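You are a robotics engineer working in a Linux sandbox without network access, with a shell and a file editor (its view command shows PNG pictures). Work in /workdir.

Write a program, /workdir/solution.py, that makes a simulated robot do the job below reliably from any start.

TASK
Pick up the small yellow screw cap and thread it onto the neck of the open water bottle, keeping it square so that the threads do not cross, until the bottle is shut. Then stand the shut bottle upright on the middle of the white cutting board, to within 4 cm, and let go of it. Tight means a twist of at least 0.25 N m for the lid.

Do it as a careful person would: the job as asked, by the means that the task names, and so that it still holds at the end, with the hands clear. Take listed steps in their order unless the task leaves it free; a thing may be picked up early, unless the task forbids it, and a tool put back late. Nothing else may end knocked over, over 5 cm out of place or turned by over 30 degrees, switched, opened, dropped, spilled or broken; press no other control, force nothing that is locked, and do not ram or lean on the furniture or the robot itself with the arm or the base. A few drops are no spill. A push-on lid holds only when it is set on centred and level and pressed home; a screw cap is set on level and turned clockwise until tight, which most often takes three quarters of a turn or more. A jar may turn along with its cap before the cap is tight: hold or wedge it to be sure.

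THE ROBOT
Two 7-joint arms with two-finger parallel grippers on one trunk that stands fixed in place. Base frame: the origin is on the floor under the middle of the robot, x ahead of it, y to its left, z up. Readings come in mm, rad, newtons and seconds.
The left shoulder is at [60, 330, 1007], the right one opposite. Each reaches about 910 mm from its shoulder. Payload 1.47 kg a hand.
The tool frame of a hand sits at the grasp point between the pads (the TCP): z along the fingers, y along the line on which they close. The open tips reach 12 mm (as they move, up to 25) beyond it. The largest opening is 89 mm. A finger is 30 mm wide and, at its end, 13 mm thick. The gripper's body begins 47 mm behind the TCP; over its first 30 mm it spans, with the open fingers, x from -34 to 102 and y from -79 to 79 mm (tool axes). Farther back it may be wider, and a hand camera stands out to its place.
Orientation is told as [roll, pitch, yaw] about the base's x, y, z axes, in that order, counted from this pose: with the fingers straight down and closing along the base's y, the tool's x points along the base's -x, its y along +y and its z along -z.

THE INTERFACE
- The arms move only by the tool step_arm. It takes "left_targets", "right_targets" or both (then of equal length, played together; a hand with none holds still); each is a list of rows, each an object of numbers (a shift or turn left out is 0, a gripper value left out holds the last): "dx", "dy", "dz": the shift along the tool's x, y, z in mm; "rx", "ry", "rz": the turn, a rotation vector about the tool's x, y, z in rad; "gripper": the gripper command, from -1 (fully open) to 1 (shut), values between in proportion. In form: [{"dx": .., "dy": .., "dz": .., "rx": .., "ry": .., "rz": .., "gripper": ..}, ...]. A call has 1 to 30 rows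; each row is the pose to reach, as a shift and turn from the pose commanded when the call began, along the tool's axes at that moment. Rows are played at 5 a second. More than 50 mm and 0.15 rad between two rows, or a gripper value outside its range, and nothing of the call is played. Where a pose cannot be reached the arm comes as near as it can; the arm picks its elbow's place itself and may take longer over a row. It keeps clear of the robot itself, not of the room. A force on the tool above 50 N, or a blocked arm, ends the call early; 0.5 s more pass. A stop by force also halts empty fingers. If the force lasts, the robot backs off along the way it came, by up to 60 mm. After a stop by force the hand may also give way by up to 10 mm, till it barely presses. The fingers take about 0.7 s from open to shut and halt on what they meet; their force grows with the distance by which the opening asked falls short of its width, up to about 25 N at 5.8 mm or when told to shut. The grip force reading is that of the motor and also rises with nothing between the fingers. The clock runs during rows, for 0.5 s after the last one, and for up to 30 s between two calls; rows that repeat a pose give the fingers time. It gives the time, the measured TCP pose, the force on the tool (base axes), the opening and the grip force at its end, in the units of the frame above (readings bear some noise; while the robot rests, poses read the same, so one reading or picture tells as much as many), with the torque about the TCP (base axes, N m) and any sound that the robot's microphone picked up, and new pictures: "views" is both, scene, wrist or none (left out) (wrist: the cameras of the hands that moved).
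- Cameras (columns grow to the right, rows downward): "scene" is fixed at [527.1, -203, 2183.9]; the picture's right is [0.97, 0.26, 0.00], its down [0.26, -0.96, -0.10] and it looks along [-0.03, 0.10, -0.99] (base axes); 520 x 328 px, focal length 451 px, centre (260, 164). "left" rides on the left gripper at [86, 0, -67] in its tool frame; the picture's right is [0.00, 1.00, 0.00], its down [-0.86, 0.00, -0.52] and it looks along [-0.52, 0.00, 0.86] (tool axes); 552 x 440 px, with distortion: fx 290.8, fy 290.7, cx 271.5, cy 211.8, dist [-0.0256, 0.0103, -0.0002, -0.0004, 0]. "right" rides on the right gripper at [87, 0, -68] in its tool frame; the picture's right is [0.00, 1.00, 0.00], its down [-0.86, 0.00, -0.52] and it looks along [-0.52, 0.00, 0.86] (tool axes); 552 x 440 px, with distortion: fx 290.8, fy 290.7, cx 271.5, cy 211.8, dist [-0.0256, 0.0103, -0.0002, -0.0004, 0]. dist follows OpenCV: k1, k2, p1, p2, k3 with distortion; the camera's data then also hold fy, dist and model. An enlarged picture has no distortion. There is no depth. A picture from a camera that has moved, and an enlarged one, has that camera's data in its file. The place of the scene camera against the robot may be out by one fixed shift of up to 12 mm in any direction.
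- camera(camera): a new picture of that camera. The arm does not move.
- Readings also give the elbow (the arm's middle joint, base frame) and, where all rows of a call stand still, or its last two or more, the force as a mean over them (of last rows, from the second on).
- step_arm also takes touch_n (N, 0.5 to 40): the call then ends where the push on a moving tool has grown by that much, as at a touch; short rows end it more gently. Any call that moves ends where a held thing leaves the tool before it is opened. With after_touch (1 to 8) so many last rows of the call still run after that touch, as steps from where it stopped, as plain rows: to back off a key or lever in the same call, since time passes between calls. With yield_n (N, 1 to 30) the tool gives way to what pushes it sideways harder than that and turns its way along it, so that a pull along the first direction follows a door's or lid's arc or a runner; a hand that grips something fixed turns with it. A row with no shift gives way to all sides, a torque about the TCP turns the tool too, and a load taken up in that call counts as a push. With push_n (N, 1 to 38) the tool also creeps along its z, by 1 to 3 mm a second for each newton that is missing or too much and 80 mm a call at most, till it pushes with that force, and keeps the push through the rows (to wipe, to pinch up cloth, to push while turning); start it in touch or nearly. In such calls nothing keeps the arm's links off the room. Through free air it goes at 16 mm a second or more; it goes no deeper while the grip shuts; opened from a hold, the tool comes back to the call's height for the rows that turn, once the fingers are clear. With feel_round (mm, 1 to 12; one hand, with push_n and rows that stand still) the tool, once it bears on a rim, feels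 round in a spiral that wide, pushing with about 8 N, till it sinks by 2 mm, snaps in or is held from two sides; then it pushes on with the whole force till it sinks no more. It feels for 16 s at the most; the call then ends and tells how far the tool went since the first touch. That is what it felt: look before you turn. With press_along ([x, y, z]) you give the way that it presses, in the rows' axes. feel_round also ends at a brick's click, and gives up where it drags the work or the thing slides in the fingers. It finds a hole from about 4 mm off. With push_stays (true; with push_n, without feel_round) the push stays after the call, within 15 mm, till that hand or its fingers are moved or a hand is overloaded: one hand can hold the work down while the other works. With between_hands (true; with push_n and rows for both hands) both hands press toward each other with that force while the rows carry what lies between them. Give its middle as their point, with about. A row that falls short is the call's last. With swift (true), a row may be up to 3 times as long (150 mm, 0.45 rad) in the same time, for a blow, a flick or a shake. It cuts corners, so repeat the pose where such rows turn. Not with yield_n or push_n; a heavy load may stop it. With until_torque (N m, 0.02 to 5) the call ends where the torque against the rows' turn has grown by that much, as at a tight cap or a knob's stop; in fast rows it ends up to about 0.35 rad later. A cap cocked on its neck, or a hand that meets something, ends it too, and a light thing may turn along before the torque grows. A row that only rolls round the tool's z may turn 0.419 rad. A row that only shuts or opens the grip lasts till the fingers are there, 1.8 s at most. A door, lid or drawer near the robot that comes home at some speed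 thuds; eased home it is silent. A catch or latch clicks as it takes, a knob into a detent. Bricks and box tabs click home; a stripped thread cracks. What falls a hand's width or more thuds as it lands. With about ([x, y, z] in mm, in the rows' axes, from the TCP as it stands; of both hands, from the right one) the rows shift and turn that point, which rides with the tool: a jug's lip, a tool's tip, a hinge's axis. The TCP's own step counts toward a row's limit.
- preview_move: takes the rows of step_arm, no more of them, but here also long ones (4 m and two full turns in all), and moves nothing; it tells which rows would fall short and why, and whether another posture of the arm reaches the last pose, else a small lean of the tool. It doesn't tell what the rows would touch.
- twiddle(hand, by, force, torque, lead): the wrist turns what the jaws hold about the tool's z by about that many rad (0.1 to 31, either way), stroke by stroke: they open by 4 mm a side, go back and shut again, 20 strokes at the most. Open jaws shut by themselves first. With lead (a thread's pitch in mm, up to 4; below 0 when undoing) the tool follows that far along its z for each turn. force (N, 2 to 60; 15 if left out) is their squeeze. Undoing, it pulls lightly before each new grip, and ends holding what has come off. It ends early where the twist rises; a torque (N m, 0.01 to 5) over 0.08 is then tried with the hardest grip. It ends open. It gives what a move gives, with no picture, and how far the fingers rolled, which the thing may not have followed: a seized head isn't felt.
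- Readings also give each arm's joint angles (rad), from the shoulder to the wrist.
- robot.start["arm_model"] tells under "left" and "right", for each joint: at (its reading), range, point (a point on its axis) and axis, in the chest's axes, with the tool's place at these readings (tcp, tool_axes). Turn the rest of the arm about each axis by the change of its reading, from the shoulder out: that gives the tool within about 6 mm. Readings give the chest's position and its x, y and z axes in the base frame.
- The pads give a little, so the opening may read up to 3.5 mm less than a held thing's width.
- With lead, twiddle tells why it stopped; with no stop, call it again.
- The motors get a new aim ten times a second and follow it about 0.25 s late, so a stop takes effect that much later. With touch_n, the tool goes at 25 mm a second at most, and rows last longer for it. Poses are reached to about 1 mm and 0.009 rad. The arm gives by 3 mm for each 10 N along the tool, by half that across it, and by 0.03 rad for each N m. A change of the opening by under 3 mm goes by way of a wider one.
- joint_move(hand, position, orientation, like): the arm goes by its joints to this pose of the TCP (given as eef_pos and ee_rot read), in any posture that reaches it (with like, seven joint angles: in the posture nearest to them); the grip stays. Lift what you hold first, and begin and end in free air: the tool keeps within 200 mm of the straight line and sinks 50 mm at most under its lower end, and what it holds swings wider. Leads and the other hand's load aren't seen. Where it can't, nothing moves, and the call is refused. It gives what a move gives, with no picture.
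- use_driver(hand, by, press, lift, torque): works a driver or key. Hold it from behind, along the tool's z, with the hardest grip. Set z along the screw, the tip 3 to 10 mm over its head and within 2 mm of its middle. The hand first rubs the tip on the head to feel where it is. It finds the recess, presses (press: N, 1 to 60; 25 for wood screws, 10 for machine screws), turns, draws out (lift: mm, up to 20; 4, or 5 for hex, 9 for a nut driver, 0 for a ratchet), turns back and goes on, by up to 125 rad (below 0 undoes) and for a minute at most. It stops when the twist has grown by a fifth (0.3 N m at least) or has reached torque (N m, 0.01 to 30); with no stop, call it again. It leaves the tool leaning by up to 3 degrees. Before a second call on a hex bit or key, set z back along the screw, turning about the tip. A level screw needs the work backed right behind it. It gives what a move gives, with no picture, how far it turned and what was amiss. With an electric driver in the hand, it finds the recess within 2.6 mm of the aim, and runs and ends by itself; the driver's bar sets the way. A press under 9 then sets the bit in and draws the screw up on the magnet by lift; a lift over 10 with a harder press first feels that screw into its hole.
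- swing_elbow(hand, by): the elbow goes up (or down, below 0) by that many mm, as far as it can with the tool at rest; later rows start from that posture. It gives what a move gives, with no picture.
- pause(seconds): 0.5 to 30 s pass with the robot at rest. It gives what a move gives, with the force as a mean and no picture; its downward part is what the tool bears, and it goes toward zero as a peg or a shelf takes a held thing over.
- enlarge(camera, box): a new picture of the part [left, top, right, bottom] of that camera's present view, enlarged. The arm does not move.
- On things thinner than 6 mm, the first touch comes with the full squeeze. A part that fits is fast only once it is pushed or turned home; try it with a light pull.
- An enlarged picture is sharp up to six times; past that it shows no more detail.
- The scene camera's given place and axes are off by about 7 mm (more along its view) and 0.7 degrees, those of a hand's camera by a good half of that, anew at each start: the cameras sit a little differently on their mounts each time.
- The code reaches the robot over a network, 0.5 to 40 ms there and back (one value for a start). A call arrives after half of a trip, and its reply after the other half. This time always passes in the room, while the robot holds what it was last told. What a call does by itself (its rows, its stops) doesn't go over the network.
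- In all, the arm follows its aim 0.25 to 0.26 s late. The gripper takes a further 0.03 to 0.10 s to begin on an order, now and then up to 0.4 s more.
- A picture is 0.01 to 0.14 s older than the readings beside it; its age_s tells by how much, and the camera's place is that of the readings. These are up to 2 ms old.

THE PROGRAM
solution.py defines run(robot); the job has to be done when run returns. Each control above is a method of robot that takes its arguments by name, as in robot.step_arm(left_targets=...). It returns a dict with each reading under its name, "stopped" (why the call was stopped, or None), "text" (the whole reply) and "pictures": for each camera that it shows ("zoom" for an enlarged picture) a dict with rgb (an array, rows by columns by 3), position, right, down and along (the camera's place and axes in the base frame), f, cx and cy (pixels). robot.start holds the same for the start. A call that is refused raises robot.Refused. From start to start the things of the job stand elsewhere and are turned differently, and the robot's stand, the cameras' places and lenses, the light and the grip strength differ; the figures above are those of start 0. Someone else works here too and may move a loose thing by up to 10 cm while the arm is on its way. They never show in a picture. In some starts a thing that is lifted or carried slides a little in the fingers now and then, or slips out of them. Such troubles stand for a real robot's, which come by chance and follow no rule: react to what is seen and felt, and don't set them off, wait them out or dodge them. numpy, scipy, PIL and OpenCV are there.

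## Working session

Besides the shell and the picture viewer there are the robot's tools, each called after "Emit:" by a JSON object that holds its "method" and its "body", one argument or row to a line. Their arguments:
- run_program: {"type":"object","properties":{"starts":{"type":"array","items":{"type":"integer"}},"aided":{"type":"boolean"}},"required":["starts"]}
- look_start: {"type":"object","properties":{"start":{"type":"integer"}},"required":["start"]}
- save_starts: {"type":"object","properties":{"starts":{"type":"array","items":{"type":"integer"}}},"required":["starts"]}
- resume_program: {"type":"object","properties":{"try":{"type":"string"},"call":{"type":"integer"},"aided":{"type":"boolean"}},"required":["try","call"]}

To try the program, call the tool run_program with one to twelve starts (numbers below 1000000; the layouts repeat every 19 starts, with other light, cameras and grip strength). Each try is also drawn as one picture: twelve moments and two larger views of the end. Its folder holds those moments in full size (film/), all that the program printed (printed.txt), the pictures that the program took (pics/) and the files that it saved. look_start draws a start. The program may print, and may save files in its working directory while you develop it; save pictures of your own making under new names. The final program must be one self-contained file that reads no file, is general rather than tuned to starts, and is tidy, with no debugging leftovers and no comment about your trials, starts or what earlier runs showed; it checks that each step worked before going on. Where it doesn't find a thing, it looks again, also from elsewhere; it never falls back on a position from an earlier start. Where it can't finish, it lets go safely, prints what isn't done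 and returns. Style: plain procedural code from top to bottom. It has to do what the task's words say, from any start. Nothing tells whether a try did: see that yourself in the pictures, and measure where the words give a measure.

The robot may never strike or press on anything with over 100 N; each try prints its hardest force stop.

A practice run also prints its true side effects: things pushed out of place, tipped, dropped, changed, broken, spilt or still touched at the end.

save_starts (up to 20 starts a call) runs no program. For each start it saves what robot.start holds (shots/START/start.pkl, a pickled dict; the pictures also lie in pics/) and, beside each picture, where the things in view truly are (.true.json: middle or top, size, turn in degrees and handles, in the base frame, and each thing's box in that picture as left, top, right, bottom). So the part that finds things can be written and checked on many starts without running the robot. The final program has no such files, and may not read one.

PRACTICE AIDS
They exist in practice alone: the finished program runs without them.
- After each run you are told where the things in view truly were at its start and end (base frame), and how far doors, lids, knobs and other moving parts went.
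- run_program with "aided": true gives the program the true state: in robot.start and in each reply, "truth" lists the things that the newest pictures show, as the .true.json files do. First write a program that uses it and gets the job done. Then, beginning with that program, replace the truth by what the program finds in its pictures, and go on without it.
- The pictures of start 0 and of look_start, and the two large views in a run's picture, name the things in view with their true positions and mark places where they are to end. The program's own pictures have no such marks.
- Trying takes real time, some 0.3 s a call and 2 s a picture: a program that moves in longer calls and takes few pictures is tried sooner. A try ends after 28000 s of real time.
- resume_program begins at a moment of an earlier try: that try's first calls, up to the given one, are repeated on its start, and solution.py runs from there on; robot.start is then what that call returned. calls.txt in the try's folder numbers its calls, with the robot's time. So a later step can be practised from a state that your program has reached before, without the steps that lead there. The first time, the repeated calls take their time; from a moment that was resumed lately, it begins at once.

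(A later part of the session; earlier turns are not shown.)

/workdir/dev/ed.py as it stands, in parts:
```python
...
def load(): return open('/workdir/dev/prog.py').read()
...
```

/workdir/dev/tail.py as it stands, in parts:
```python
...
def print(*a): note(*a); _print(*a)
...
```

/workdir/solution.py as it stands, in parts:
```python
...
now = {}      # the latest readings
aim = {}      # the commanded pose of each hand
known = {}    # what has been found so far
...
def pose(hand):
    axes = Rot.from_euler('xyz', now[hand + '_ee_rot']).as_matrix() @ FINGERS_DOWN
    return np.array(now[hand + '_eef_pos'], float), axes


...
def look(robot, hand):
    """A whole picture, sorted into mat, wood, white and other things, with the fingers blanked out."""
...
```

```bash
cd /workdir; sed -n 325,592p dev/prog.py
```

```text
    def cost(x):
        ratio = gaps(x * spread) / scale
        return np.r_[np.sign(ratio) * np.sqrt(np.log1p(ratio ** 2)), x]
    return spread * least_squares(cost, np.zeros(len(spread)) if start is None else start / spread).x


def fit_outline(view, model, place, turn, spread):
    """Fits a shift and turn, in the model's axes. Gives place, axes, the share that fits and the edges."""
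    def changed(x):
        return place + turn @ x[:3], turn @ Rot.from_rotvec(x[3:]).as_matrix()
    change = np.zeros(6)
    for reach in (2.2, 1.3, 0.7):
        edges = find_edges(view, model, *changed(change), reach)
        change = robust_fit(lambda x: misfit(view, edges, *changed(x)), np.array(spread) + 1e-6, reach / 4, change)
    return *changed(change), np.mean(np.abs(misfit(view, edges, *changed(change))) < 0.25), edges


def ring_score(view, mouths):
    """How much the near half of the neck ring shows for each place of the mouth."""
    toward = view['eye'] - mouths
    bearing = np.arctan2(toward[..., 1], toward[..., 0])
    slant = apart(view['eye'], mouths) / np.abs(toward[..., 2])
    blur = max(0.3, 0.4 * view['f'][0] / np.linalg.norm(toward, axis=-1).mean())
    chroma = cv2.GaussianBlur(view['chroma'], (0, 0), blur)
    ridges = []
    for angle in np.linspace(-1.5, 1.5, 15):
        out = np.stack([np.cos(bearing + angle), np.sin(bearing + angle), 0 * bearing], -1)
        band = mouths + RING_BAND[0] * out + RING_BAND[1] * UP
        gap = out * (2.4 + 2.2 * slant * np.cos(angle))[..., None]
        inner, middle, outer = (sample(chroma, project(view, band + side * gap)) for side in (-1, 0, 1))
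        ridges.append(np.clip(np.minimum(middle - outer, 2 * (middle - inner)), -0.1, 0.25))
    return np.nan_to_num(np.mean(ridges, 0))


def fit_neck(view, guess, span, height_spread=0.0):
    """The middle of the mouth and the ring's edges, if the ring shows within span of the guess."""
    if view is None:
        return None, None
    mouths = grid(guess - span, guess + span, 0.7, guess[2])
    start = mouths.reshape(-1, 3)[ring_score(view, mouths).argmax()]
    mouth, _, share, edges = fit_outline(view, RING, start, np.eye(3), (20, 20, height_spread, 0, 0, 0))
    return (mouth, edges) if share > 0.6 else (None, None)


def cap_patch(view, guess):
    """A yellow patch of the cap's size near the guess: its middle, at the guess's height, its lesser width
    and the yaw along which that lies. None if there is none."""
    if view is None:
        return None
    sight = Rot.align_vectors([view['eye'] - guess], [UP])[0].as_matrix()
    square = grid((-45, -45), (45, 45), 0.5, 0.0)
    tint = cv2.GaussianBlur(np.nan_to_num(shown(view, 'tint', guess + square @ sight.T)), (0, 0), 1.0)
    low, high = np.percentile(tint, [30, 98])
    labels, count = ndimage.label(ndimage.binary_fill_holes(tint > low + max(0.4 * (high - low), 12)))
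    for label in range(1, count + 1):
        patch = square[labels == label]
        if len(patch) > 1000 and np.nanmedian(shown(view, 'chroma', guess + patch @ sight.T)) > 0.25:
            variances, directions = np.linalg.eigh(np.cov(patch[:, :2].T))
            narrow, wide = 4 * np.sqrt(variances)
            if 28 < wide < 40 and len(patch) / 4 > 0.7 * narrow * wide:
                middle, beside = (along_ray(view, guess + sight @ (patch.mean(0) + [*offset, 0]), guess[2])
                                  for offset in ((0, 0), directions[:, 0]))
                return middle, narrow, np.arctan2(beside[1] - middle[1], beside[0] - middle[0])
    return None


def closed_end(view, place, turn):
    """The direction of the cap's closed end, which is evenly bright where the hollow end is not."""
    facing = turn[:, 2] * np.sign(turn[:, 2] @ (view['eye'] - place))
    face = place + CAP_HALF * facing + revolve([(r, 0) for r in range(4, 13)], 24) @ turn.T
    dark, light = np.nanpercentile(shown(view, 'bright', face), [10, 90])
    return facing if dark > 0.75 * light else -facing


def fit_held_cap(view):
    """The middle and axes of the cap in the left fingers, or None."""
    place, axes = pose('left')
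    level = axes @ FINGERS_DOWN
    places = place + grid((-12, 6), (12, 30), 0.7, 0.0).reshape(-1, 3)[:, [0, 2, 1]] @ axes.T
    edges = find_edges(view, CAP, places.mean(0), level, 1.0)
    pixels = project(view, places[:, None] + edges[:, :3] @ level.T)
    step = 0.8 * edges[:, 3:5] / (edges[:, 3:5] ** 2).sum(1, keepdims=True)
    fall = np.nan_to_num(sample(view['yellow'], pixels - step) - sample(view['yellow'], pixels + step))
    start = places[np.clip(fall, -10, 40).mean(1).argmax()]
    middle, turn, share, _ = fit_outline(view, CAP, start, level, (10, 2, 10, 0, 0.1, 0))
    if turn[:, 2] @ level[:, 2] > np.cos(0.07):
        middle, turn, share, _ = fit_outline(view, CAP, middle, level, (10, 2, 10, 0, 0, 0))
    return (middle, turn) if share > 0.4 else None


# ---------------------------------------------------------------- the table and what stands on it

TABLE_STEP = 4.0
TABLE_GRID = grid((200, -620), (1000, 560), TABLE_STEP, TABLE)


def overlay(views, name, points):
    return mean_of([shown(view, name, points) for view in views])


def hull(mask):
    """The convex hull of the broad parts of a mask."""
    cells = np.argwhere(ndimage.binary_opening(mask, iterations=5))[:, ::-1].astype(np.int32)
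    filled = np.zeros(mask.shape, np.uint8)
    return (cv2.fillConvexPoly(filled, cv2.convexHull(cells), 1) if len(cells) else filled) > 0


def beyond_board(offsets, yaw):
    """How far places, given from the board's middle, lie outside its edge."""
    return (np.abs(offsets @ turned('z', yaw))[..., :2] - BOARD_SIZE / 2).max(-1)


def on_board(points):
    if known['board'] is None:
        return np.zeros(points.shape[:-1], bool)
    return beyond_board(points - known['board'], known['board yaw']) < 0


def ground_height(points):
    return TABLE + BOARD_THICKNESS * on_board(points)


def spot_board(views):
    """Notes the board if its outline shows: white within, wood or mat without."""
    points = TABLE_GRID + BOARD_THICKNESS * UP
    white = overlay(views, 'white', points) - overlay(views, 'wood', points) - overlay(views, 'mat', points)
    offsets, best = grid((-260, -260), (261, 261), TABLE_STEP, 0.0), 0.8
    for yaw in np.radians(np.arange(0, 180, 2)):
        beyond = beyond_board(offsets, yaw)
        kernel = -np.sign(beyond) * (np.abs(beyond) < 25)
        score = cv2.filter2D(white, -1, kernel / (kernel > 0).sum(), borderType=cv2.BORDER_CONSTANT)
        if score.max() > best:
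            best, known['board'], known['board yaw'] = score.max(), points.reshape(-1, 3)[score.argmax()], yaw
    return best > 0.8


def spot_obstacles(views, mat):
    """Points over the mat through which no picture shows the ground, and which reach down to it."""
    points = np.array([TABLE_GRID[::2, ::2] + rise * UP for rise in range(24, 130, 14)])
    seen = []
    for view in views:
        board_behind = on_board(along_ray(view, points, TABLE + BOARD_THICKNESS))
        seen.append(shown(view, 'other', points) + shown(view, 'white', points) * ~board_behind)
    solid = mat[::2, ::2] & (np.isfinite(seen).sum(0) >= 2) & (mean_of(seen) > 0.9)
    return points[ndimage.binary_propagation(solid & (points[..., 2] < TABLE + 30), mask=solid)]


def forget_obstacles(places, distance):
    """Drops the points that belong to a thing whose shape and place are known better."""
    gaps = apart(known['obstacles'][:, None], places).min(1)
    known['obstacles'] = known['obstacles'][gaps > distance]


def bottle_score(view, mouths):
    """How much the bottle's grey body, with plain ground on both sides, shows for each place of the mouth."""
    across = np.cross(view['eye'] - mouths, UP)
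    across /= np.linalg.norm(across, axis=-1, keepdims=True) + 1e-6
    body = view['other'] + 0.5 * view['white'] - 0.4
    score = 0
    for (radius, height), side in itertools.product(BOTTLE_PROFILE, (-1, 1)):
        for image, beyond, weight in ((body, -8, 0.5), (body, -20, 0.5), (view['other'], 8, -1)):
            pixels = project(view, mouths + height * UP + side * (radius + beyond) * across)
            score = score + weight * np.nan_to_num(sample(image, pixels))
    return score / (2 * len(BOTTLE_PROFILE)) + 2 * ring_score(view, mouths)


def cap_score(view, places):
    """How much a small yellow patch, and no stripe or edge of a large one, shows at each place."""
    inner, outer = (np.array([shown(view, 'tint', places + offset) for offset in revolve([(radius, 0)], count)])
                    for radius, count in ((5, 4), (29, 16)))
    outer = np.nan_to_num(outer, nan=25)
    return inner.mean(0) - np.maximum(np.sort(outer, 0)[-5], np.minimum(outer[:8], outer[8:]).max(0))


def peaks(places, score, least):
    """The few best places that lie well apart."""
    found = []
    while len(found) < 4 and np.max(score, initial=least) > least:
        found.append(places[score.argmax()])
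        score = np.where(apart(places, found[-1]) < 40, least, score)
    return found


def survey(robot, attempt):
    """Looks over the table, from other places at each attempt. Notes the board, the free mat, what stands
    in the way and where bottle and cap may be. Tells whether the board showed."""
    shift = np.array([(0, 0, 0), (70, 80, -40), (-30, -70, -20)][attempt % 3])
    views = []
    if not holds_bottle():
        repose(robot, 'right', [380, -190, 1180] + shift * [1, -1, 1], FINGERS_DOWN, POSTURE_DOWN)
        views.append(look(robot, 'right'))
        repose(robot, 'right', np.array([480, -400, 1130]), lying(np.pi / 2), POSTURE_LEVEL)
    for place, yaw in (((400, 190, 1180), 0.3), ((420, -20, 1170), 0.3), ((630, 170, 1090), 3.3)):
        hover(robot, place + shift, yaw, width=89)
        views.append(look(robot, 'left'))
    board_seen = spot_board(views)
    labels, _ = ndimage.label(overlay(views, 'mat', TABLE_GRID) > 0.6)
    mat = labels == 1 + np.bincount(labels.ravel(), minlength=2)[1:].argmax()
    table = hull(mat | (overlay(views, 'wood', TABLE_GRID) > 0.4))
    known['room'] = TABLE_STEP * ndimage.distance_transform_edt(ndimage.binary_closing(mat, iterations=2))
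    known['obstacles'] = spot_obstacles(views, ndimage.binary_dilation(hull(mat), iterations=8))
    if holds_bottle():
        forget_obstacles(holding_points(*aim['right']), 35)
    feet = TABLE_GRID[ndimage.binary_erosion(table, iterations=3) | on_board(TABLE_GRID)]
    feet[:, 2] = ground_height(feet)
    mouths, middles = feet + BOTTLE_HEIGHT * UP, feet + 12 * UP
    bottle = sum(bottle_score(view, mouths) for view in views)
    if known['shut']:
        bottle += sum(np.nan_to_num(cap_score(view, mouths)) for view in views) / 30
    known['bottle guesses'] = peaks(mouths, bottle, 0.4)
    scores = [cap_score(view, middles) for view in views]
    known['cap guesses'] = peaks(middles, mean_of(scores) + np.nan_to_num(scores).max(0), 30)
    return board_seen


# ---------------------------------------------------------------- the bottle

def calibrate(robot, guess):
    """Looks at the neck from four sides. Fits the left camera's mount and gives the mouth's middle, or None."""
    sights, mouth = [], guess
    for rise, yaw in ((95, 3.5), (0, 0.4), (0, 2.5), (0, 4.6)):
        hover(robot, at_height(mouth, TRAVEL + rise), yaw)
        view = zoom(robot, mouth - 12 * UP, 40 if not sights else 32)
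        seen, edges = fit_neck(view, at_height(mouth, guess[2]), 20, height_spread=8)
        if seen is not None:
            sights.append((view, edges))
            mouth = at_height(seen, guess[2])
        elif not sights and rise == 0:
            return None
    if len(sights) < 2:
        return None

    def gaps(x):
        return np.concatenate([misfit(dict(view, mount=x[:6]), edges, mouth + x[6:], np.eye(3))
                               for view, edges in sights])
    change = np.zeros(9)
    for scale in (3.0, 0.7, 0.15):
        change = robust_fit(gaps, np.array([3, 3, 6, 0.005, 0.005, 0.005, 50, 50, 0.3]), scale, change)
    if np.mean(np.abs(gaps(change)) < 0.3) < 0.6:
        return None
    known['mount'] = change[:6]
    return mouth + change[6:]


def see_mouth(robot, guess):
    """The middle of the open mouth, as the left camera shows it near the guess, or None."""
    return fit_neck(zoom(robot, guess - 12 * UP, 32), guess, 12)[0]


def grasp_bottle(robot, mouth, watched):
    """Grips the bottle from the right. If watched, the left camera sees to it that it stands still meanwhile."""
    forget_obstacles(mouth, 62)
    grip = mouth + (BOTTLE_GRIP - BOTTLE_HEIGHT) * UP
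    turn = max((from_side(grip, swing) for swing in (0, -0.25, 0.25, -0.5)), key=lambda axes: min(
        15, *(clearance(hand_boxes(89), grip - gap * axes[:, 2], axes, known['obstacles']) for gap in (0, 80, 160))))
    along = turn[:, 2]
    going = move(robot, 'right', at_height(grip - 170 * along, 1060), turn, width=89)
    going = going and move(robot, 'right', grip - 170 * along + 110 * UP)
    for gap, nearer in ((170, 170), (170, 100), (100, 55), (55, 0)):
        if going and watched:
            seen = see_mouth(robot, mouth)
            going = seen is not None and apart(seen, mouth) < 4
        going = going and move(robot, 'right', grip - nearer * along, touch_n=6)
    if going:
        set_fingers(robot, 'right', 0)
    if not holds_bottle():
        leave_bottle(robot)
    known['mouth'] = mouth
```

```bash
cd /workdir; ls runs/020_start6 runs/020_start6/film; sed -n 60,80p runs/020_start6/calls.txt | cut -c1-250; cat dev/tail.py
```

```text
runs/020_start6:
calls.txt
dbg.txt
film
film.png
log.pkl
pics
printed.txt
solution.py

runs/020_start6/film:
00_0s.png
01_21s.png
02_42s.png
03_63s.png
04_101s.png
05_124s.png
06_178s.png
07_214s.png
08_265s.png
09_314s.png
10_372s.png
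11_418s.png
60 130.2 s enlarge
61 132.6 s step_arm
62 158.5 s twiddle
63 159.6 s step_arm
64 161.5 s step_arm
65 161.5 s enlarge
66 166.6 s step_arm
67 168.9 s step_arm
68 173.0 s step_arm
69 176.9 s step_arm
70 177.9 s step_arm
71 179.1 s step_arm
72 180.8 s step_arm
73 182.9 s step_arm
74 185.6 s step_arm
75 188.0 s joint_move
76 188.0 s camera
77 190.3 s joint_move
78 191.2 s step_arm
79 191.2 s camera
80 193.5 s step_arm


import pickle, warnings, functools, traceback, time as _t
np.set_printoptions(precision=2, suppress=True, linewidth=220)
LOG = []; _f = open('dbg.txt', 'w'); _print = print; _depth = [0]; TR = {}
def note(*a): _print('  ' * _depth[0], *a, file=_f, flush=True)
def print(*a): note(*a); _print(*a)
def _short(x):
    if isinstance(x, dict): return 'view'
    if isinstance(x, np.ndarray): return str(x).replace('\n', '') if x.size <= 9 else 'arr%s' % (x.shape,)
    if isinstance(x, (list, tuple)): return '(' + ', '.join(_short(y) for y in x[:4]) + (', ..%d' % len(x) if len(x) > 4 else '') + ')'
    if isinstance(x, float): return '%.2f' % x
    return str(x)[:40]
def _trace(name, enter=True):
    fn = globals()[name]
    def w(*a, **k):
        args = [x for x in a if not isinstance(x, Spy)]
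        if enter: note('>', name, _short(args), 't%.0f' % now.get('t', 0)); _depth[0] += 1
        try: r = fn(*a, **k)
        finally: _depth[0] -= enter
        note('<', name, _short(r))
        if name == 'survey': note('  board', known['board'], 'bottle', _short(known['bottle guesses']), 'cap', _short(known['cap guesses']), 'obst', len(known['obstacles'])); LOG.append(('known', {k: v for k, v in known.items() if 'lens' not in k}))
        if name == 'calibrate': note('  mount', known['mount'][:3], np.degrees(known['mount'][3:]))
        return r
    globals()[name] = w
class Spy:
    def __init__(s, r): s.r = r; s.start = r.start; s.Refused = r.Refused; s.n = 0
    def __getattr__(s, name):
        def call(**k):
            r = getattr(s.r, name)(**k); s.n += 1
            if r.get('pictures'): LOG.append(('%s%d' % (name, s.n), dict(pictures=r['pictures'], truth=r.get('truth', []), mount=known['mount'].copy(), mouth=known.get('mouth'), by=[f.name for f in traceback.extract_stack()[-7:-1] if f.name != 'w'], readings={k: v for k, v in now.items() if k not in ('pictures', 'text', 'truth', 'arm_model')})))
            for t in r.get('truth', []):
                if t['name'] in ('lid', 'water bottle', 'board', 'part-peeled melon', 'tool rest'):
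                    c = np.array(t.get('centre', t.get('top')), float); old = TR.get(t['name'])
                    if old is None or np.linalg.norm(old - c) > 2.5: note('  [true]', t['name'], c, 'tilt', t.get('tilt')); TR[t['name']] = c
            snd = [l[:100] for l in r['text'].split('\n') if 'sound' in l or 'fingers rolled' in l]
            h = 'right' if 'right_targets' in k or k.get('hand') == 'right' else 'left'
            if r.get('stopped') or snd: note('  #%d' % s.n, name, h, r.get(h + '_eef_pos'), 'w', r.get(h + '_gripper_width'), 'F', r.get(h + '_ft_force'), (r['stopped'] or '')[:90], snd)
            return r
        return call
_play = play
def play(robot, hand, poses, width=None, **o):
    ok = _play(robot, hand, poses, width, **o)
    if not ok and not now['stopped']: note('  #%d SHORT' % robot.n, hand, poses[-1][0], pose(hand)[0], 'q', np.array(now[hand + '_joint angles']))
    return ok
_fo = fit_outline
def fit_outline(view, model, *a):
    r = _fo(view, model, *a); note('  fit', 'ring' if model is RING else 'cap', r[0], 'tilt%.1f' % np.degrees(np.arccos(min(1, r[1][2, 2]))), 'share %.2f' % r[2]); return r
for _n in 'survey calibrate grasp_bottle carry_bottle make_room examine_cap pick_cap put_cap fetch_cap seat_cap line_up tighten_cap leave_bottle'.split(): _trace(_n)
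for _n in 'cap_patch cap_rise lower repose'.split(): _trace(_n, False)
_run = run
def run(robot):
    try: _run(Spy(robot))
    except Exception: print(traceback.format_exc()[-700:])
    finally: note('end t', now['t']); pickle.dump(LOG, open('log.pkl', 'wb'))
```

View /workdir/runs/020_start6/film.png

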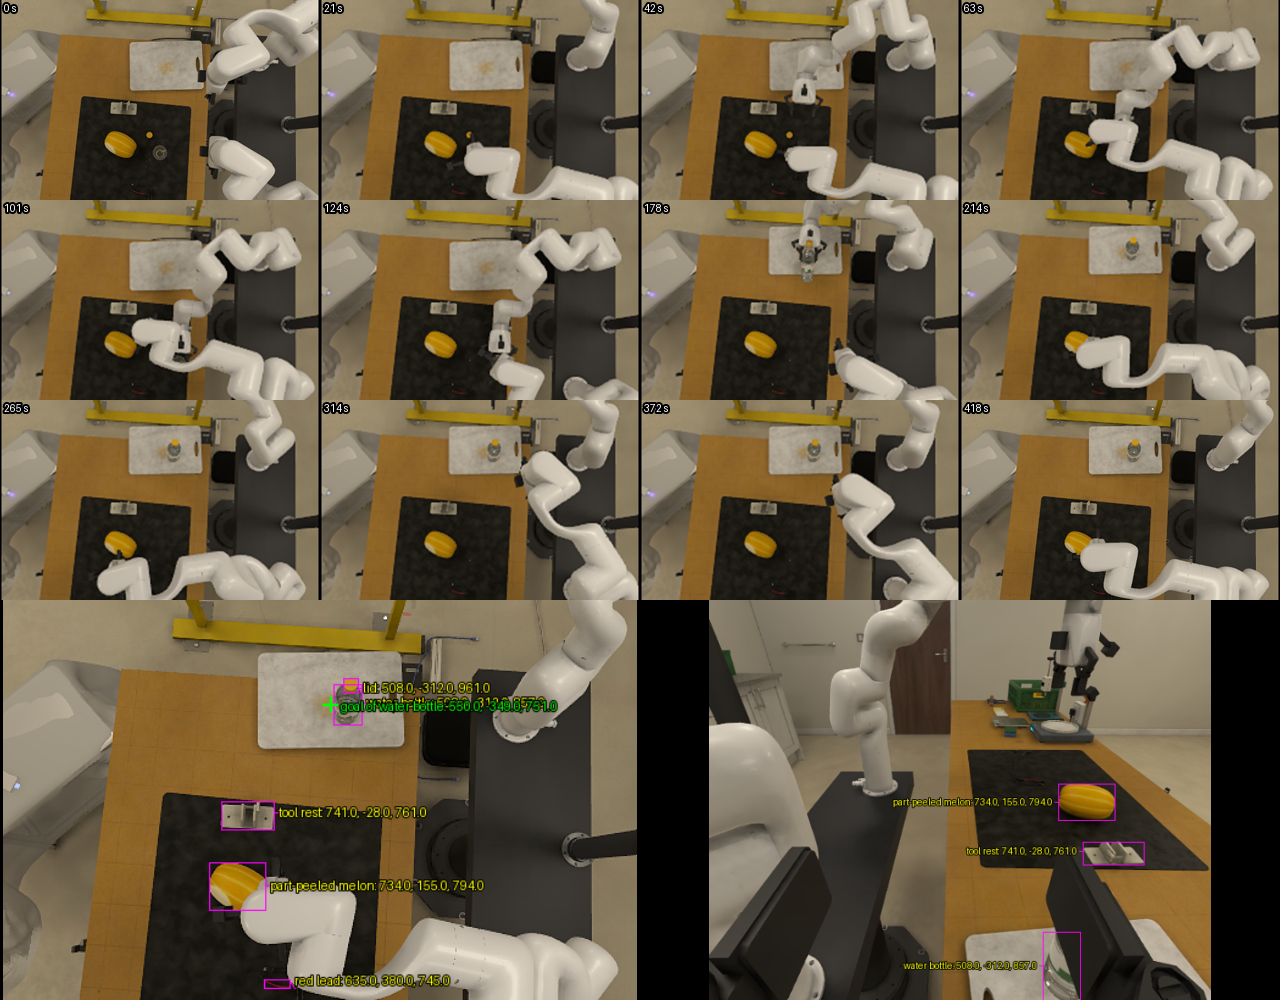

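```bash
cd /workdir; for s in 9 13 10 11 12; do echo == $s; grep -v "fit " runs/020_start$s/dbg.txt | cut -c1-170 | sed -n '/grasp_bottle True/,$p' | head -90; done | head -330
```

```text
== 9
 < grasp_bottle True
 > fetch_cap (([600. 148. 753.], [ 620. -368.  763.], [376. -60. 753.], [ 496. -360.  763.])) t59
   > examine_cap ([600. 148. 753.]) t59
     < cap_patch ([600.25 151.31 753.  ], 31.09, 2.43)
   < examine_cap ([599.27 150.19 747.4 ], [0. 0. 1.])
   > pick_cap ([599.27 150.19 747.4 ], 0.55, 0.00, (0, 0, 20.00)) t62
     < cap_patch ([599.95 149.76 747.4 ], 32.60, -0.88)
       [true] lid [600. 149. 988.] tilt 1
   < pick_cap True
 < fetch_cap True
 > seat_cap (2.60) t88
     [true] lid [426. -59. 988.] tilt 1
   > line_up (20) t93
       [true] lid [426. -59. 973.] tilt 1
   < line_up 17.14
   > line_up (11) t94
       [true] lid [425. -58. 964.] tilt 1
   < line_up 16.80
   > line_up (11) t96
   < line_up 16.64
     [true] lid [426. -58. 953.] tilt 0
     #49 step_arm left [426.4, -58.5, 971.0] w 31.4 F [-0.3, -0.4, -0.6] stopped in row 10 (left hand): the force on the tool changed by as much as was asked; the  []
   < lower True
 < seat_cap None
 < cap_rise -0.03
 > tighten_cap (-0.03) t103
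     [true] lid [426. -59. 950.] tilt 0
     #55 twiddle left [425.8, -58.9, 970.0] w 46.9 F [0.3, 0.9, 0.3] the twist at the wrist rose to the torque asked for ['fingers rolled: 4.363']
   < cap_rise -3.23
 < tighten_cap True
 > carry_bottle ([ 628. -208.  751.], arr(1942, 3)) t140
     [true] water bottle [426. -59. 882.] tilt 0
     [true] lid [426. -59. 985.] tilt 0
     [true] water bottle [ 628. -207.  882.] tilt 0
     [true] lid [ 628. -207.  985.] tilt 0
     [true] water bottle [ 628. -207.  879.] tilt 0
     [true] water bottle [ 628. -207.  858.] tilt 0
     [true] lid [ 628. -208.  962.] tilt 0
     #64 step_arm right [627.9, -208.6, 847.0] w 58.9 F [0.5, -0.3, -3.0] stopped in row 2 (right hand): the force on the tool changed by as much as was asked; the  []
   < lower True
 < carry_bottle True
 > leave_bottle () t151
 < leave_bottle None
 > survey (0) t158
   < repose None
   < repose None
 < survey True
   board [ 628. -200.  751.] bottle ([ 620. -212.  964.], [ 488. -336.  954.], [ 516. -376.  964.], [ 536. -252.  964.]) cap ([ 664. -388.  763.], [ 608. -352.  763.], [ 
 The bottle is shut and stands on the middle of the board.
 end t 173.1
== 13
 < grasp_bottle True
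 > fetch_cap (([600. 104. 753.], [ 696. -428.  763.], [ 392. -212.  753.])) t60
   > examine_cap ([600. 104. 753.]) t60
     < cap_patch ([600.48 100.7  753.  ], 31.28, 2.58)
   < examine_cap ([599.68  99.35 747.4 ], [0. 0. 1.])
   > pick_cap ([599.68  99.35 747.4 ], 0.55, 0.00, (0, 0, 20.00)) t64
     < cap_patch ([600.57  99.93 747.4 ], 32.47, -1.00)
       [true] lid [599. 101. 986.] tilt 0
   < pick_cap True
 < fetch_cap True
 > seat_cap (2.60) t90
     [true] lid [ 406. -221.  986.] tilt 0
   > line_up (20) t94
       [true] lid [ 408. -220.  973.] tilt 0
   < line_up 16.93
   > line_up (11) t96
       [true] lid [ 409. -221.  964.] tilt 0
   < line_up 17.19
   > line_up (11) t98
   < line_up 17.31
     [true] lid [ 408. -220.  953.] tilt 0
     #49 step_arm left [407.5, -220.0, 971.3] w 31.1 F [0.5, 0.3, 1.0] stopped in row 11 (left hand): the force on the tool changed by as much as was asked; the  []
   < lower True
 < seat_cap None
 < cap_rise 0.24
 > tighten_cap (0.24) t105
     [true] lid [ 408. -220.  950.] tilt 0
     #55 twiddle left [408.0, -220.1, 971.6] w 47.3 F [-0.2, -0.1, 0.9] the twist at the wrist rose to the torque asked for ['fingers rolled: 4.712']
   < cap_rise -3.19
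 < tighten_cap True
 > carry_bottle ([ 628. -252.  751.], arr(1449, 3)) t142
     [true] water bottle [ 408. -220.  881.] tilt 0
     [true] lid [ 408. -220.  985.] tilt 0
     [true] water bottle [ 628. -252.  881.] tilt 0
     [true] lid [ 628. -252.  985.] tilt 0
     [true] water bottle [ 628. -253.  878.] tilt 0
     [true] lid [ 628. -253.  982.] tilt 0
     [true] water bottle [ 628. -253.  859.] tilt 0
     [true] lid [ 628. -253.  962.] tilt 0
     #64 step_arm right [628.2, -252.1, 848.9] w 60.4 F [0.3, -0.6, -3.6] stopped in row 2 (right hand): the force on the tool changed by as much as was asked; the  []
   < lower True
 < carry_bottle True
 > leave_bottle () t152
 < leave_bottle None
 > survey (0) t159
   < repose None
   < repose None
 < survey True
   board [ 632. -252.  751.] bottle ([ 624. -252.  964.], [ 496. -352.  954.], [ 552. -280.  964.], [732. 144. 954.]) cap ([ 696. -436.  763.]) obst 1569
 The bottle is shut and stands on the middle of the board.
 end t 173.9
== 10
 < grasp_bottle True
 > fetch_cap (([600. 148. 753.], [ 600. -352.  763.], [ 552. -360.  763.], [488. 132. 753.])) t58
   > examine_cap ([600. 148. 753.]) t58
     < cap_patch ([601.23 149.38 753.  ], 30.64, -1.46)
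   < examine_cap ([599.82 148.93 747.4 ], [0. 0. 1.])
   > pick_cap ([599.82 148.93 747.4 ], 4.55, -0.44, (3, 0, 25)) t61
     < cap_patch ([600.28 150.95 747.4 ], 29.35, -1.77)
       [true] lid [601. 151. 984.] tilt 0
   < pick_cap True
   > put_cap (-0.44, (3, 0, 25)) t83
       [true] lid [496. 295. 978.] tilt 26
       [true] lid [488. 304. 914.] tilt 1
       [true] lid [487. 304. 767.] tilt 1
       [true] lid [488. 304. 749.] tilt 1
       #44 step_arm left [494.0, 298.4, 774.9] w 31.3 F [0.1, 0.7, -0.1] stopped in row 15 (left hand): the force on the tool changed by as much as was asked; the  []
     < lower True
   < put_cap [488. 304. 753.]
   > examine_cap ([488. 304. 753.]) t105
     < cap_patch ([487.96 304.05 753.  ], 30.44, -3.05)
   < examine_cap ([488.06 302.56 747.4 ], [0. 0. 1.])
   > pick_cap ([488.06 302.56 747.4 ], 0.35, 0.00, (0, 0, 20.00)) t110
     < cap_patch ([486.85 303.25 747.4 ], 32.57, -0.92)
       [true] lid [486. 305. 987.] tilt 0
   < pick_cap True
 < fetch_cap True
 > seat_cap (2.60) t137
     [true] lid [501. 115. 986.] tilt 0
   > line_up (20) t142
       [true] lid [500. 116. 975.] tilt 0
   < line_up 20.06
   > line_up (11) t144
       [true] lid [500. 115. 967.] tilt 0
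   < line_up 20.52
   > line_up (11) t145
   < line_up 19.63
     [true] lid [500. 116. 962.] tilt 0
     #66 step_arm left [500.3, 116.2, 979.8] w 31.3 F [-0.3, -0.7, 0.8] stopped in row 6 (left hand): the force on the tool changed by as much as was asked; the c []
   < lower True
     [true] lid [502. 116. 955.] tilt 0
     #67 step_arm left [502.5, 116.2, 973.7] w 31.3 F [-0.6, -0.5, 0.8] stopped in row 3 (left hand): it sank and bears again, or is held from two sides; the comm []
 < seat_cap None
 < cap_rise -0.40
 > tighten_cap (-0.40) t158
     [true] lid [501. 115. 952.] tilt 0
     #73 twiddle left [501.0, 115.4, 971.2] w 47.4 F [0.3, -0.8, 0.3] the twist at the wrist rose to the torque asked for ['fingers rolled: 4.468']
   < cap_rise -4.13
 < tighten_cap True
 > carry_bottle ([ 556. -228.  751.], arr(1563, 3)) t195
     [true] water bottle [502. 116. 862.] tilt 0
     [true] lid [502. 116. 965.] tilt 0
     [true] water bottle [532. -72. 861.] tilt 0
     [true] lid [532. -71. 965.] tilt 0
     [true] water bottle [ 556. -227.  862.] tilt 0
     [true] lid [ 556. -228.  966.] tilt 0
     [true] water bottle [ 556. -227.  859.] tilt 0
     [true] lid [ 556. -228.  963.] tilt 0
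     #82 step_arm right [555.7, -228.4, 867.6] w 59.6 F [-0.4, 0.1, -4.4] stopped in row 3 (right hand): the force on the tool changed by as much as was asked; the  []
   < lower True
 < carry_bottle True
 > leave_bottle () t205
 < leave_bottle None
 > survey (0) t212
   < repose None
   < repose None
 < survey True
   board [ 560. -224.  751.] bottle ([ 548. -228.  964.], [ 488. -336.  964.], [ 500. -216.  964.], [696. 212. 954.]) cap ([ 620. -344.  763.], [ 572. -352.  763.]) obst 
 The bottle is shut and stands on the middle of the board.
 end t 226.4
== 11
 < grasp_bottle True
 > fetch_cap (([652. 152. 753.], [472. 148. 753.], [440. 184. 753.], [448. 112. 753.])) t122
   > examine_cap ([652. 152. 753.]) t122
     < cap_patch ([650.21 149.05 753.  ], 30.71, -1.74)
   < examine_cap ([648.66 149.08 747.4 ], [0. 0. 1.])
   > pick_cap ([648.66 149.08 747.4 ], 1.15, 0.00, (0, 0, 20.00)) t126
     < cap_patch ([649.68 148.84 747.4 ], 31.94, -1.08)
       [true] lid [651. 149. 751.] tilt 4
       [true] lid [652. 147. 990.] tilt 2
   < pick_cap True
 < fetch_cap True
 > seat_cap (2.60) t149
     [true] lid [479. 164. 991.] tilt 3
   > line_up (20) t152
       [true] lid [478. 164. 976.] tilt 5
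   < line_up 18.62
   > line_up (11) t154
       [true] lid [478. 165. 966.] tilt 2
   < line_up 17.19
   > line_up (11) t156
   < line_up 18.89
     [true] lid [478. 165. 955.] tilt 1
     #77 step_arm left [478.0, 164.9, 970.9] w 31.7 F [-1.0, 0.2, -2.0] stopped in row 11 (left hand): the force on the tool changed by as much as was asked; the  []
   < lower True
 < seat_cap None
 < cap_rise 0.34
 > tighten_cap (0.34) t163
     [true] lid [479. 163. 952.] tilt 0
     #83 twiddle left [478.8, 164.1, 972.4] w 47.6 F [-0.1, -0.2, 0.1] the twist at the wrist rose to the torque asked for ['fingers rolled: 4.73']
   < cap_rise -3.58
 < tighten_cap True
 > carry_bottle ([ 504. -208.  751.], arr(1549, 3)) t200
     [true] water bottle [478. 164. 885.] tilt 0
     [true] lid [478. 164. 988.] tilt 0
     [true] water bottle [490. -29. 882.] tilt 0
     [true] lid [490. -29. 986.] tilt 0
     [true] water bottle [ 503. -207.  883.] tilt 0
     [true] lid [ 503. -208.  987.] tilt 0
     [true] water bottle [ 503. -207.  880.] tilt 0
     [true] lid [ 503. -208.  984.] tilt 0
     [true] water bottle [ 504. -206.  859.] tilt 0
     [true] lid [ 504. -207.  962.] tilt 0
     #93 step_arm right [503.1, -209.2, 845.7] w 59.0 F [-0.4, -1.0, -4.1] stopped in row 4 (right hand): the force on the tool changed by as much as was asked; the  []
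   < lower True
 < carry_bottle True
 > leave_bottle () t214
 < leave_bottle None
 > survey (0) t221
   < repose None
   < repose None
 < survey True
   board [ 504. -208.  751.] bottle ([ 488. -200.  964.], [ 496. -324.  964.], [ 528. -216.  964.], [ 568. -272.  964.]) cap ([ 400. -340.  763.], [732. 244. 753.], [744.
 The bottle is shut and stands on the middle of the board.
 end t 235.7
== 12
 < grasp_bottle True
 > fetch_cap (([600. 148. 753.], [512. 244. 753.], [572. 372. 753.], [572. 248. 753.])) t118
   > examine_cap ([600. 148. 753.]) t118
     < cap_patch ([600.96 148.08 753.  ], 30.90, -2.37)
   < examine_cap ([599.95 149.18 747.4 ], [0. 0. 1.])
   > make_room ([599.95 149.18 747.4 ], <function fetch_cap.<locals>.<lambda> at) t122
     > carry_bottle ([440. 172. 741.], arr(1359, 3)) t137
         [true] water bottle [509. 244. 873.] tilt 0
         [true] water bottle [439. 172. 873.] tilt 0
         [true] water bottle [440. 173. 851.] tilt 0
         #64 step_arm right [439.3, 172.2, 835.1] w 59.1 F [-0.1, 0.4, -3.9] stopped in row 4 (right hand): the force on the tool changed by as much as was asked; the  []
       < lower True
     < carry_bottle True
       [true] water bottle [439. 172. 848.] tilt 0
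   < make_room True
   > pick_cap ([599.95 149.18 747.4 ], 2.75, 0.00, (0, 0, 20.00)) t149
     < cap_patch ([600.68 149.88 747.4 ], 32.11, -2.00)
       [true] lid [602. 151. 986.] tilt 0
   < pick_cap True
 < fetch_cap True
 > seat_cap (2.60) t168
     [true] lid [438. 171. 983.] tilt 0
   > line_up (20) t170
       [true] lid [439. 171. 975.] tilt 0
   < line_up 20.81
   > line_up (11) t172
       [true] lid [439. 171. 967.] tilt 0
   < line_up 20.75
   > line_up (11) t173
   < line_up 20.57
     [true] lid [439. 172. 955.] tilt 0
     #82 step_arm left [438.6, 172.2, 973.9] w 31.2 F [-0.9, 0.2, -0.1] stopped in row 11 (left hand): the force on the tool changed by as much as was asked; the  []
   < lower True
 < seat_cap None
 < cap_rise -0.61
 > tighten_cap (-0.61) t181
     [true] lid [439. 171. 952.] tilt 0
     #88 twiddle left [438.8, 172.5, 971.3] w 47.0 F [0.1, 0.2, -0.4] the twist at the wrist rose to the torque asked for ['fingers rolled: 4.468']
   < cap_rise -3.69
 < tighten_cap True
 > carry_bottle ([ 632. -196.  751.], arr(1351, 3)) t218
     [true] water bottle [439. 171. 883.] tilt 0
     [true] lid [439. 171. 987.] tilt 0
     [true] water bottle [543. -27. 883.] tilt 0
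     [true] lid [543. -27. 986.] tilt 0
     [true] water bottle [ 631. -197.  883.] tilt 0
     [true] lid [ 631. -196.  987.] tilt 0
     [true] lid [ 631. -196.  984.] tilt 0
     [true] water bottle [ 632. -197.  860.] tilt 0
     [true] lid [ 632. -196.  963.] tilt 0
     #98 step_arm right [632.0, -196.1, 845.3] w 59.0 F [0.4, -0.9, -2.5] stopped in row 3 (right hand): the force on the tool changed by as much as was asked; the  []
   < lower True
 < carry_bottle True
 > leave_bottle () t231
     [true] water bottle [ 631. -199.  858.] tilt 0
     [true] lid [ 631. -199.  962.] tilt 0
 < leave_bottle None
 > survey (0) t238
   < repose None
   < repose None
 < survey True
   board [ 632. -196.  751.] bottle ([ 620. -196.  964.], [ 540. -260.  964.], [ 496. -332.  954.], [736. 172. 954.]) cap ([ 612. -352.  763.], [ 664. -384.  763.], [ 888
 The bottle is shut and stands on the middle of the board.
 end t 253.6
```

```bash
cd /workdir; for s in 11 12; do echo == $s; cat runs/020_start$s/dbg.txt | cut -c1-200 | sed -n '1,/grasp_bottle True/p'; done; echo; python - <<'E'
import glob,re
for f in sorted(glob.glob('runs/0*/printed.txt')):
    pass
import os
print(sorted(os.listdir('runs'))[:200])
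E
```

```text
== 11
 > survey (0) t0
     [true] water bottle [481. 163. 848.] tilt 0
     [true] board [ 506. -214.  751.] tilt None
   < repose None
   < repose None
     [true] lid [650. 150. 748.] tilt 0
     [true] part-peeled melon [784. 205. 794.] tilt 2
     [true] tool rest [791.  21. 761.] tilt 0
 < survey True
   board [ 504. -212.  751.] bottle ([476. 160. 954.], [ 548. -128.  964.], [ 528. -208.  964.]) cap ([648. 152. 753.], [468. 204. 753.], [480. 160. 753.], [ 400. -344.  763.]) obst 2438
 > calibrate ([476. 160. 954.]) t14
     fit ring [481.27 162.74 958.83] tilt0.0 share 1.00
     fit ring [481.21 163.52 959.19] tilt0.0 share 0.98
   < repose None
     fit ring [480.48 163.56 959.52] tilt0.0 share 1.00
     fit ring [481.52 163.26 959.  ] tilt0.0 share 1.00
 < calibrate [481.27 163.39 954.02]
   mount [ 0.48 -2.6   4.22] [ 0.03 -0.26 -0.01]
 > grasp_bottle ([481.27 163.39 954.02]) t40
     #23 SHORT right [481.27  -6.61 946.02] [482.9  -5.1 949.4] q [ 0.16  0.34  0.04  2.26  1.74  1.46 -2.6 ]
   > leave_bottle () t45
   < leave_bottle None
 < grasp_bottle False
 > survey (1) t51
   < repose None
   < repose None
 < survey True
   board [ 504. -208.  751.] bottle ([480. 164. 954.]) cap ([652. 152. 753.], [472. 148. 753.], [440. 184. 753.], [448. 112. 753.]) obst 2036
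 > calibrate ([480. 164. 954.]) t74
     fit ring [481.79 163.76 953.41] tilt0.0 share 1.00
   < repose None
     fit ring [481.22 163.29 954.29] tilt0.0 share 1.00
     fit ring [480.83 163.33 953.79] tilt0.0 share 1.00
     fit ring [481.28 163.26 953.85] tilt0.0 share 0.98
 < calibrate [481.18 163.3  954.04]
   mount [ 0.14 -4.27  4.03] [-0.59 -0.16  0.17]
 > grasp_bottle ([481.18 163.3  954.04]) t100
     fit ring [481.19 163.48 954.04] tilt0.0 share 1.00
     fit ring [481.1  163.54 954.04] tilt0.0 share 1.00
     fit ring [481.1  163.5  954.04] tilt0.0 share 1.00
     fit ring [481.1  163.54 954.04] tilt0.0 share 1.00
 < grasp_bottle True
== 12
 > survey (0) t0
     [true] water bottle [509. 244. 848.] tilt 0
     [true] board [ 630. -200.  752.] tilt None
   < repose None
   < repose None
     [true] lid [600. 150. 748.] tilt 0
     [true] part-peeled melon [734. 205. 794.] tilt 2
     [true] tool rest [741.  22. 761.] tilt 0
 < survey True
   board [ 628. -196.  751.] bottle ([508. 244. 954.]) cap ([600. 152. 753.], [ 668. -384.  763.], [ 612. -344.  763.], [524. 268. 753.]) obst 2146
 > calibrate ([508. 244. 954.]) t15
     fit ring [505.24 239.84 948.4 ] tilt0.0 share 1.00
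     fit ring [512.54 248.82 947.53] tilt0.0 share 0.98
   < repose None
     fit ring [502.68 245.03 947.41] tilt0.0 share 1.00
     fit ring [510.98 238.83 948.  ] tilt0.0 share 0.98
 < calibrate [508.72 244.15 954.  ]
   mount [-2.85 -1.58 -8.01] [-0.13  0.01 -0.01]
 > grasp_bottle ([508.72 244.15 954.  ]) t41
     #22 SHORT right [ 508.72   74.15 1060.  ] [ 512.1   73.3 1062.6] q [ 0.26  0.23  0.13  2.06  1.81  1.26 -2.33]
   > leave_bottle () t46
   < leave_bottle None
 < grasp_bottle False
 > survey (1) t48
   < repose None
   < repose None
 < survey True
   board [ 632. -196.  751.] bottle ([508. 244. 954.]) cap ([600. 148. 753.], [512. 244. 753.], [572. 372. 753.], [572. 248. 753.]) obst 1866
 > calibrate ([508. 244. 954.]) t70
     fit ring [508.93 244.52 954.39] tilt0.0 share 1.00
     fit ring [508.78 244.24 953.78] tilt0.0 share 0.98
   < repose None
     fit ring [508.48 244.36 953.36] tilt0.0 share 1.00
     fit ring [508.76 244.16 953.96] tilt0.0 share 1.00
 < calibrate [508.73 244.18 953.99]
   mount [-3.1  -1.87 -8.16] [-0.24  0.1   0.14]
 > grasp_bottle ([508.73 244.18 953.99]) t96
     fit ring [508.76 244.1  953.99] tilt0.0 share 1.00
     fit ring [508.72 244.18 953.99] tilt0.0 share 1.00
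     fit ring [508.73 244.16 953.99] tilt0.0 share 1.00
     fit ring [508.72 244.16 953.99] tilt0.0 share 1.00
 < grasp_bottle True

['002_start8', '003_start17', '004_start17', '005_start17', '006_start17', '007_start17', '008_start17', '009_start0', '009_start13', '009_start19', '009_start22', '009_start3', '009_start32', '009_start38', '009_start41', '010_start17', '013_start0', '014_start16', '015_start0', '015_start1', '015_start13', '015_start2', '016_start10', '016_start11', '016_start12', '016_start14', '016_start15', '016_start3', '016_start4', '016_start5', '016_start6', '016_start7', '016_start8', '016_start9', '017_start0', '017_start13', '018_start0', '018_start2', '018_start4', '019_start0', '019_start10', '019_start17', '019_start18', '019_start3', '019_start4', '020_start1', '020_start10', '020_start11', '020_start12', '020_start13', '020_start17', '020_start18', '020_start5', '020_start6', '020_start7', '020_start8', '020_start9']
```

```bash
cd /workdir; cat dev/ed.py dev/mk.sh; cat > dev/res.sh <<'E'
#!/bin/sh
# usage: res.sh RUNDIR 'python body using robot'  -> builds a solution.py for resume_program
sh /workdir/dev/mk.sh
cat >> /workdir/solution.py <<EOF

def _run(robot):
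    now.update(robot.start); aim.update(left=pose('left'), right=pose('right'))
    known.update(pickle.loads($(python - "$1" <<'P'
import pickle,sys,numpy as np
L=pickle.load(open('/workdir/runs/%s/log.pkl'%sys.argv[1],'rb'))
k=dict([x for n,x in L if n=='known'][0])
k['mount']=[x['mount'] for n,x in L if n!='known'][-1]
k['room']=k['room'].astype(np.float16); k['obstacles']=k['obstacles'].astype(np.float32)
import zlib,base64
print("__import__('zlib').decompress(__import__('base64').b64decode(%r))"%base64.b64encode(zlib.compress(pickle.dumps(k))))
P
)))
    look(robot, 'left')
$2
EOF
E
sh dev/res.sh 020_start6 "    known['shut'] = True
    start, first = aim['right']
    note(now['right_ft_force'], now['right_torque'])
    move(robot, 'right', start + 35 * UP, step=8); note('lifted', now['right_ft_force'], now['right_torque'], now['right_gripper_width'])
    move(robot, 'right', at_height(known['board'], start[2] + 35), touch_n=2.5); note('went', pose('right')[0], now['right_ft_force'], now['right_torque'], now['text'][:600])
    set_fingers(robot, 'right', 0); note(now['right_ft_force'], now['right_torque'])
"; python -c "import ast;ast.parse(open('solution.py').read())"
```

```text
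import re
def load(): return open('/workdir/dev/prog.py').read()
def save(s): open('/workdir/dev/prog.py','w').write(s)
def span(s,name):
    a=s.index('\ndef %s('%name)+1; m=re.search(r'\n\n\n(?=\S)',s[a:]); return a,(a+m.start()+1 if m else len(s))
def put(name,text):
    s=load(); a,b=span(s,name); save(s[:a]+text.lstrip('\n')+s[b:] if text.strip() else s[:a]+s[b+2:])
def sub(old,new,n=1):
    s=load(); assert s.count(old)>=1,old; assert n!=1 or s.count(old)==1,(s.count(old),old); save(s.replace(old,new))
cd /workdir/dev; cat prog.py tail.py > ../solution.py; python -m pyflakes prog.py 2>/dev/null; python -c "import ast;ast.parse(open('../solution.py').read())"; wc -l prog.py
905 prog.py
```

Emit:
{"method": "resume_program", "body": {
  "try": "020_start6",
  "call": 66,
  "aided": true
}}

```text
start 6: the program ran to its end; ended at 171 s after 4 calls; force stops 0; side effects: bottle is still touched; picture: runs/021_start6/film.png
truly, at the start (base frame, mm): water bottle middle [542.0, 179.0, 848.0], turned 8.0 degrees; board top [539.0, -265.0, 751.0], turned -175.0 degrees
truly, at the end (base frame, mm): water bottle middle [454.0, 220.0, 849.0], turned 14.0 degrees; board top [539.0, -265.0, 751.0], turned -175.0 degrees; lid middle [454.0, 219.0, 952.0], turned -89.0 degrees; dried crumb middle [604.0, 256.0, 743.0], turned -80.0 degrees; lead sleeve middle [595.0, 383.0, 745.0], turned -177.0 degrees; data lead plug middle [656.0, 345.0, 745.0], turned -179.0 degrees; red lead middle [635.0, 380.0, 745.0]; power lead plug middle [673.0, 368.0, 745.0], turned 157.0 degrees; part-peeled melon middle [734.0, 155.0, 794.0], turned 157.0 degrees; data lead middle [586.0, 481.0, 744.0]; power lead middle [607.0, 520.0, 745.0]; tool rest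 middle [741.0, -28.0, 761.0], turned -179.0 degrees
```

```bash
cd /workdir; cut -c1-900 runs/021_start6/dbg.txt
```

```text
   [true] water bottle [453. 221. 849.] tilt 0
   [true] board [ 539. -265.  751.] tilt None
   [true] lid [453. 221. 952.] tilt 0
   [true] part-peeled melon [734. 155. 794.] tilt 2
   [true] tool rest [741. -28. 761.] tilt 0
 [-0.6, 1.8, 0.1] [-0.06, 0.06, -0.05]
 lifted [-0.5, -0.9, 1.4] [0.0, 0.01, 0.05] 59.3
   #3 step_arm right [453.4, 217.8, 873.6] w 58.7 F [0.8, 0.4, 2.2] stopped in row 1 (right hand): the force on the tool changed by as much as was asked; the  []
 went [453.4 217.8 873.6] [0.8, 0.4, 2.2] [0.0, -0.04, 0.0] t: 169.9
left_eef_pos: [401.2, 192.6, 1186.4]
left_ee_rot: [-0.007, 0.005, 0.257]
left_ft_force: [0.1, 0.2, -0.1]
left_torque: [-0.03, 0.01, 0.03]
left_gripper_width: 88.8
left_grip_force: 0.0
left_joint angles: [1.311, -0.41, -0.667, 1.696, -0.246, 1.766, -2.248]
left_elbow: [67.8, 415.6, 1292.6]
right_eef_pos: [453.4, 217.8, 873.6]
right_ee_rot: [2.398, 1.564, 0.827]
right_ft_force: [0.8, 0.4, 2.2]
right_torque: [0.0, -0.04, 0.0]
right_gripper_width: 58.7
right_grip_force: 26.6
right_joint angles: [0.464, 0.726, 0.262, 1.888, 2.105, 1.126, -2.787]
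right_elbow: [263.7, -213.1, 1190.8]
right j
 [1.3, 1.2, 2.6] [-0.07, -0.1, 0.05]
 end t 171.2
```

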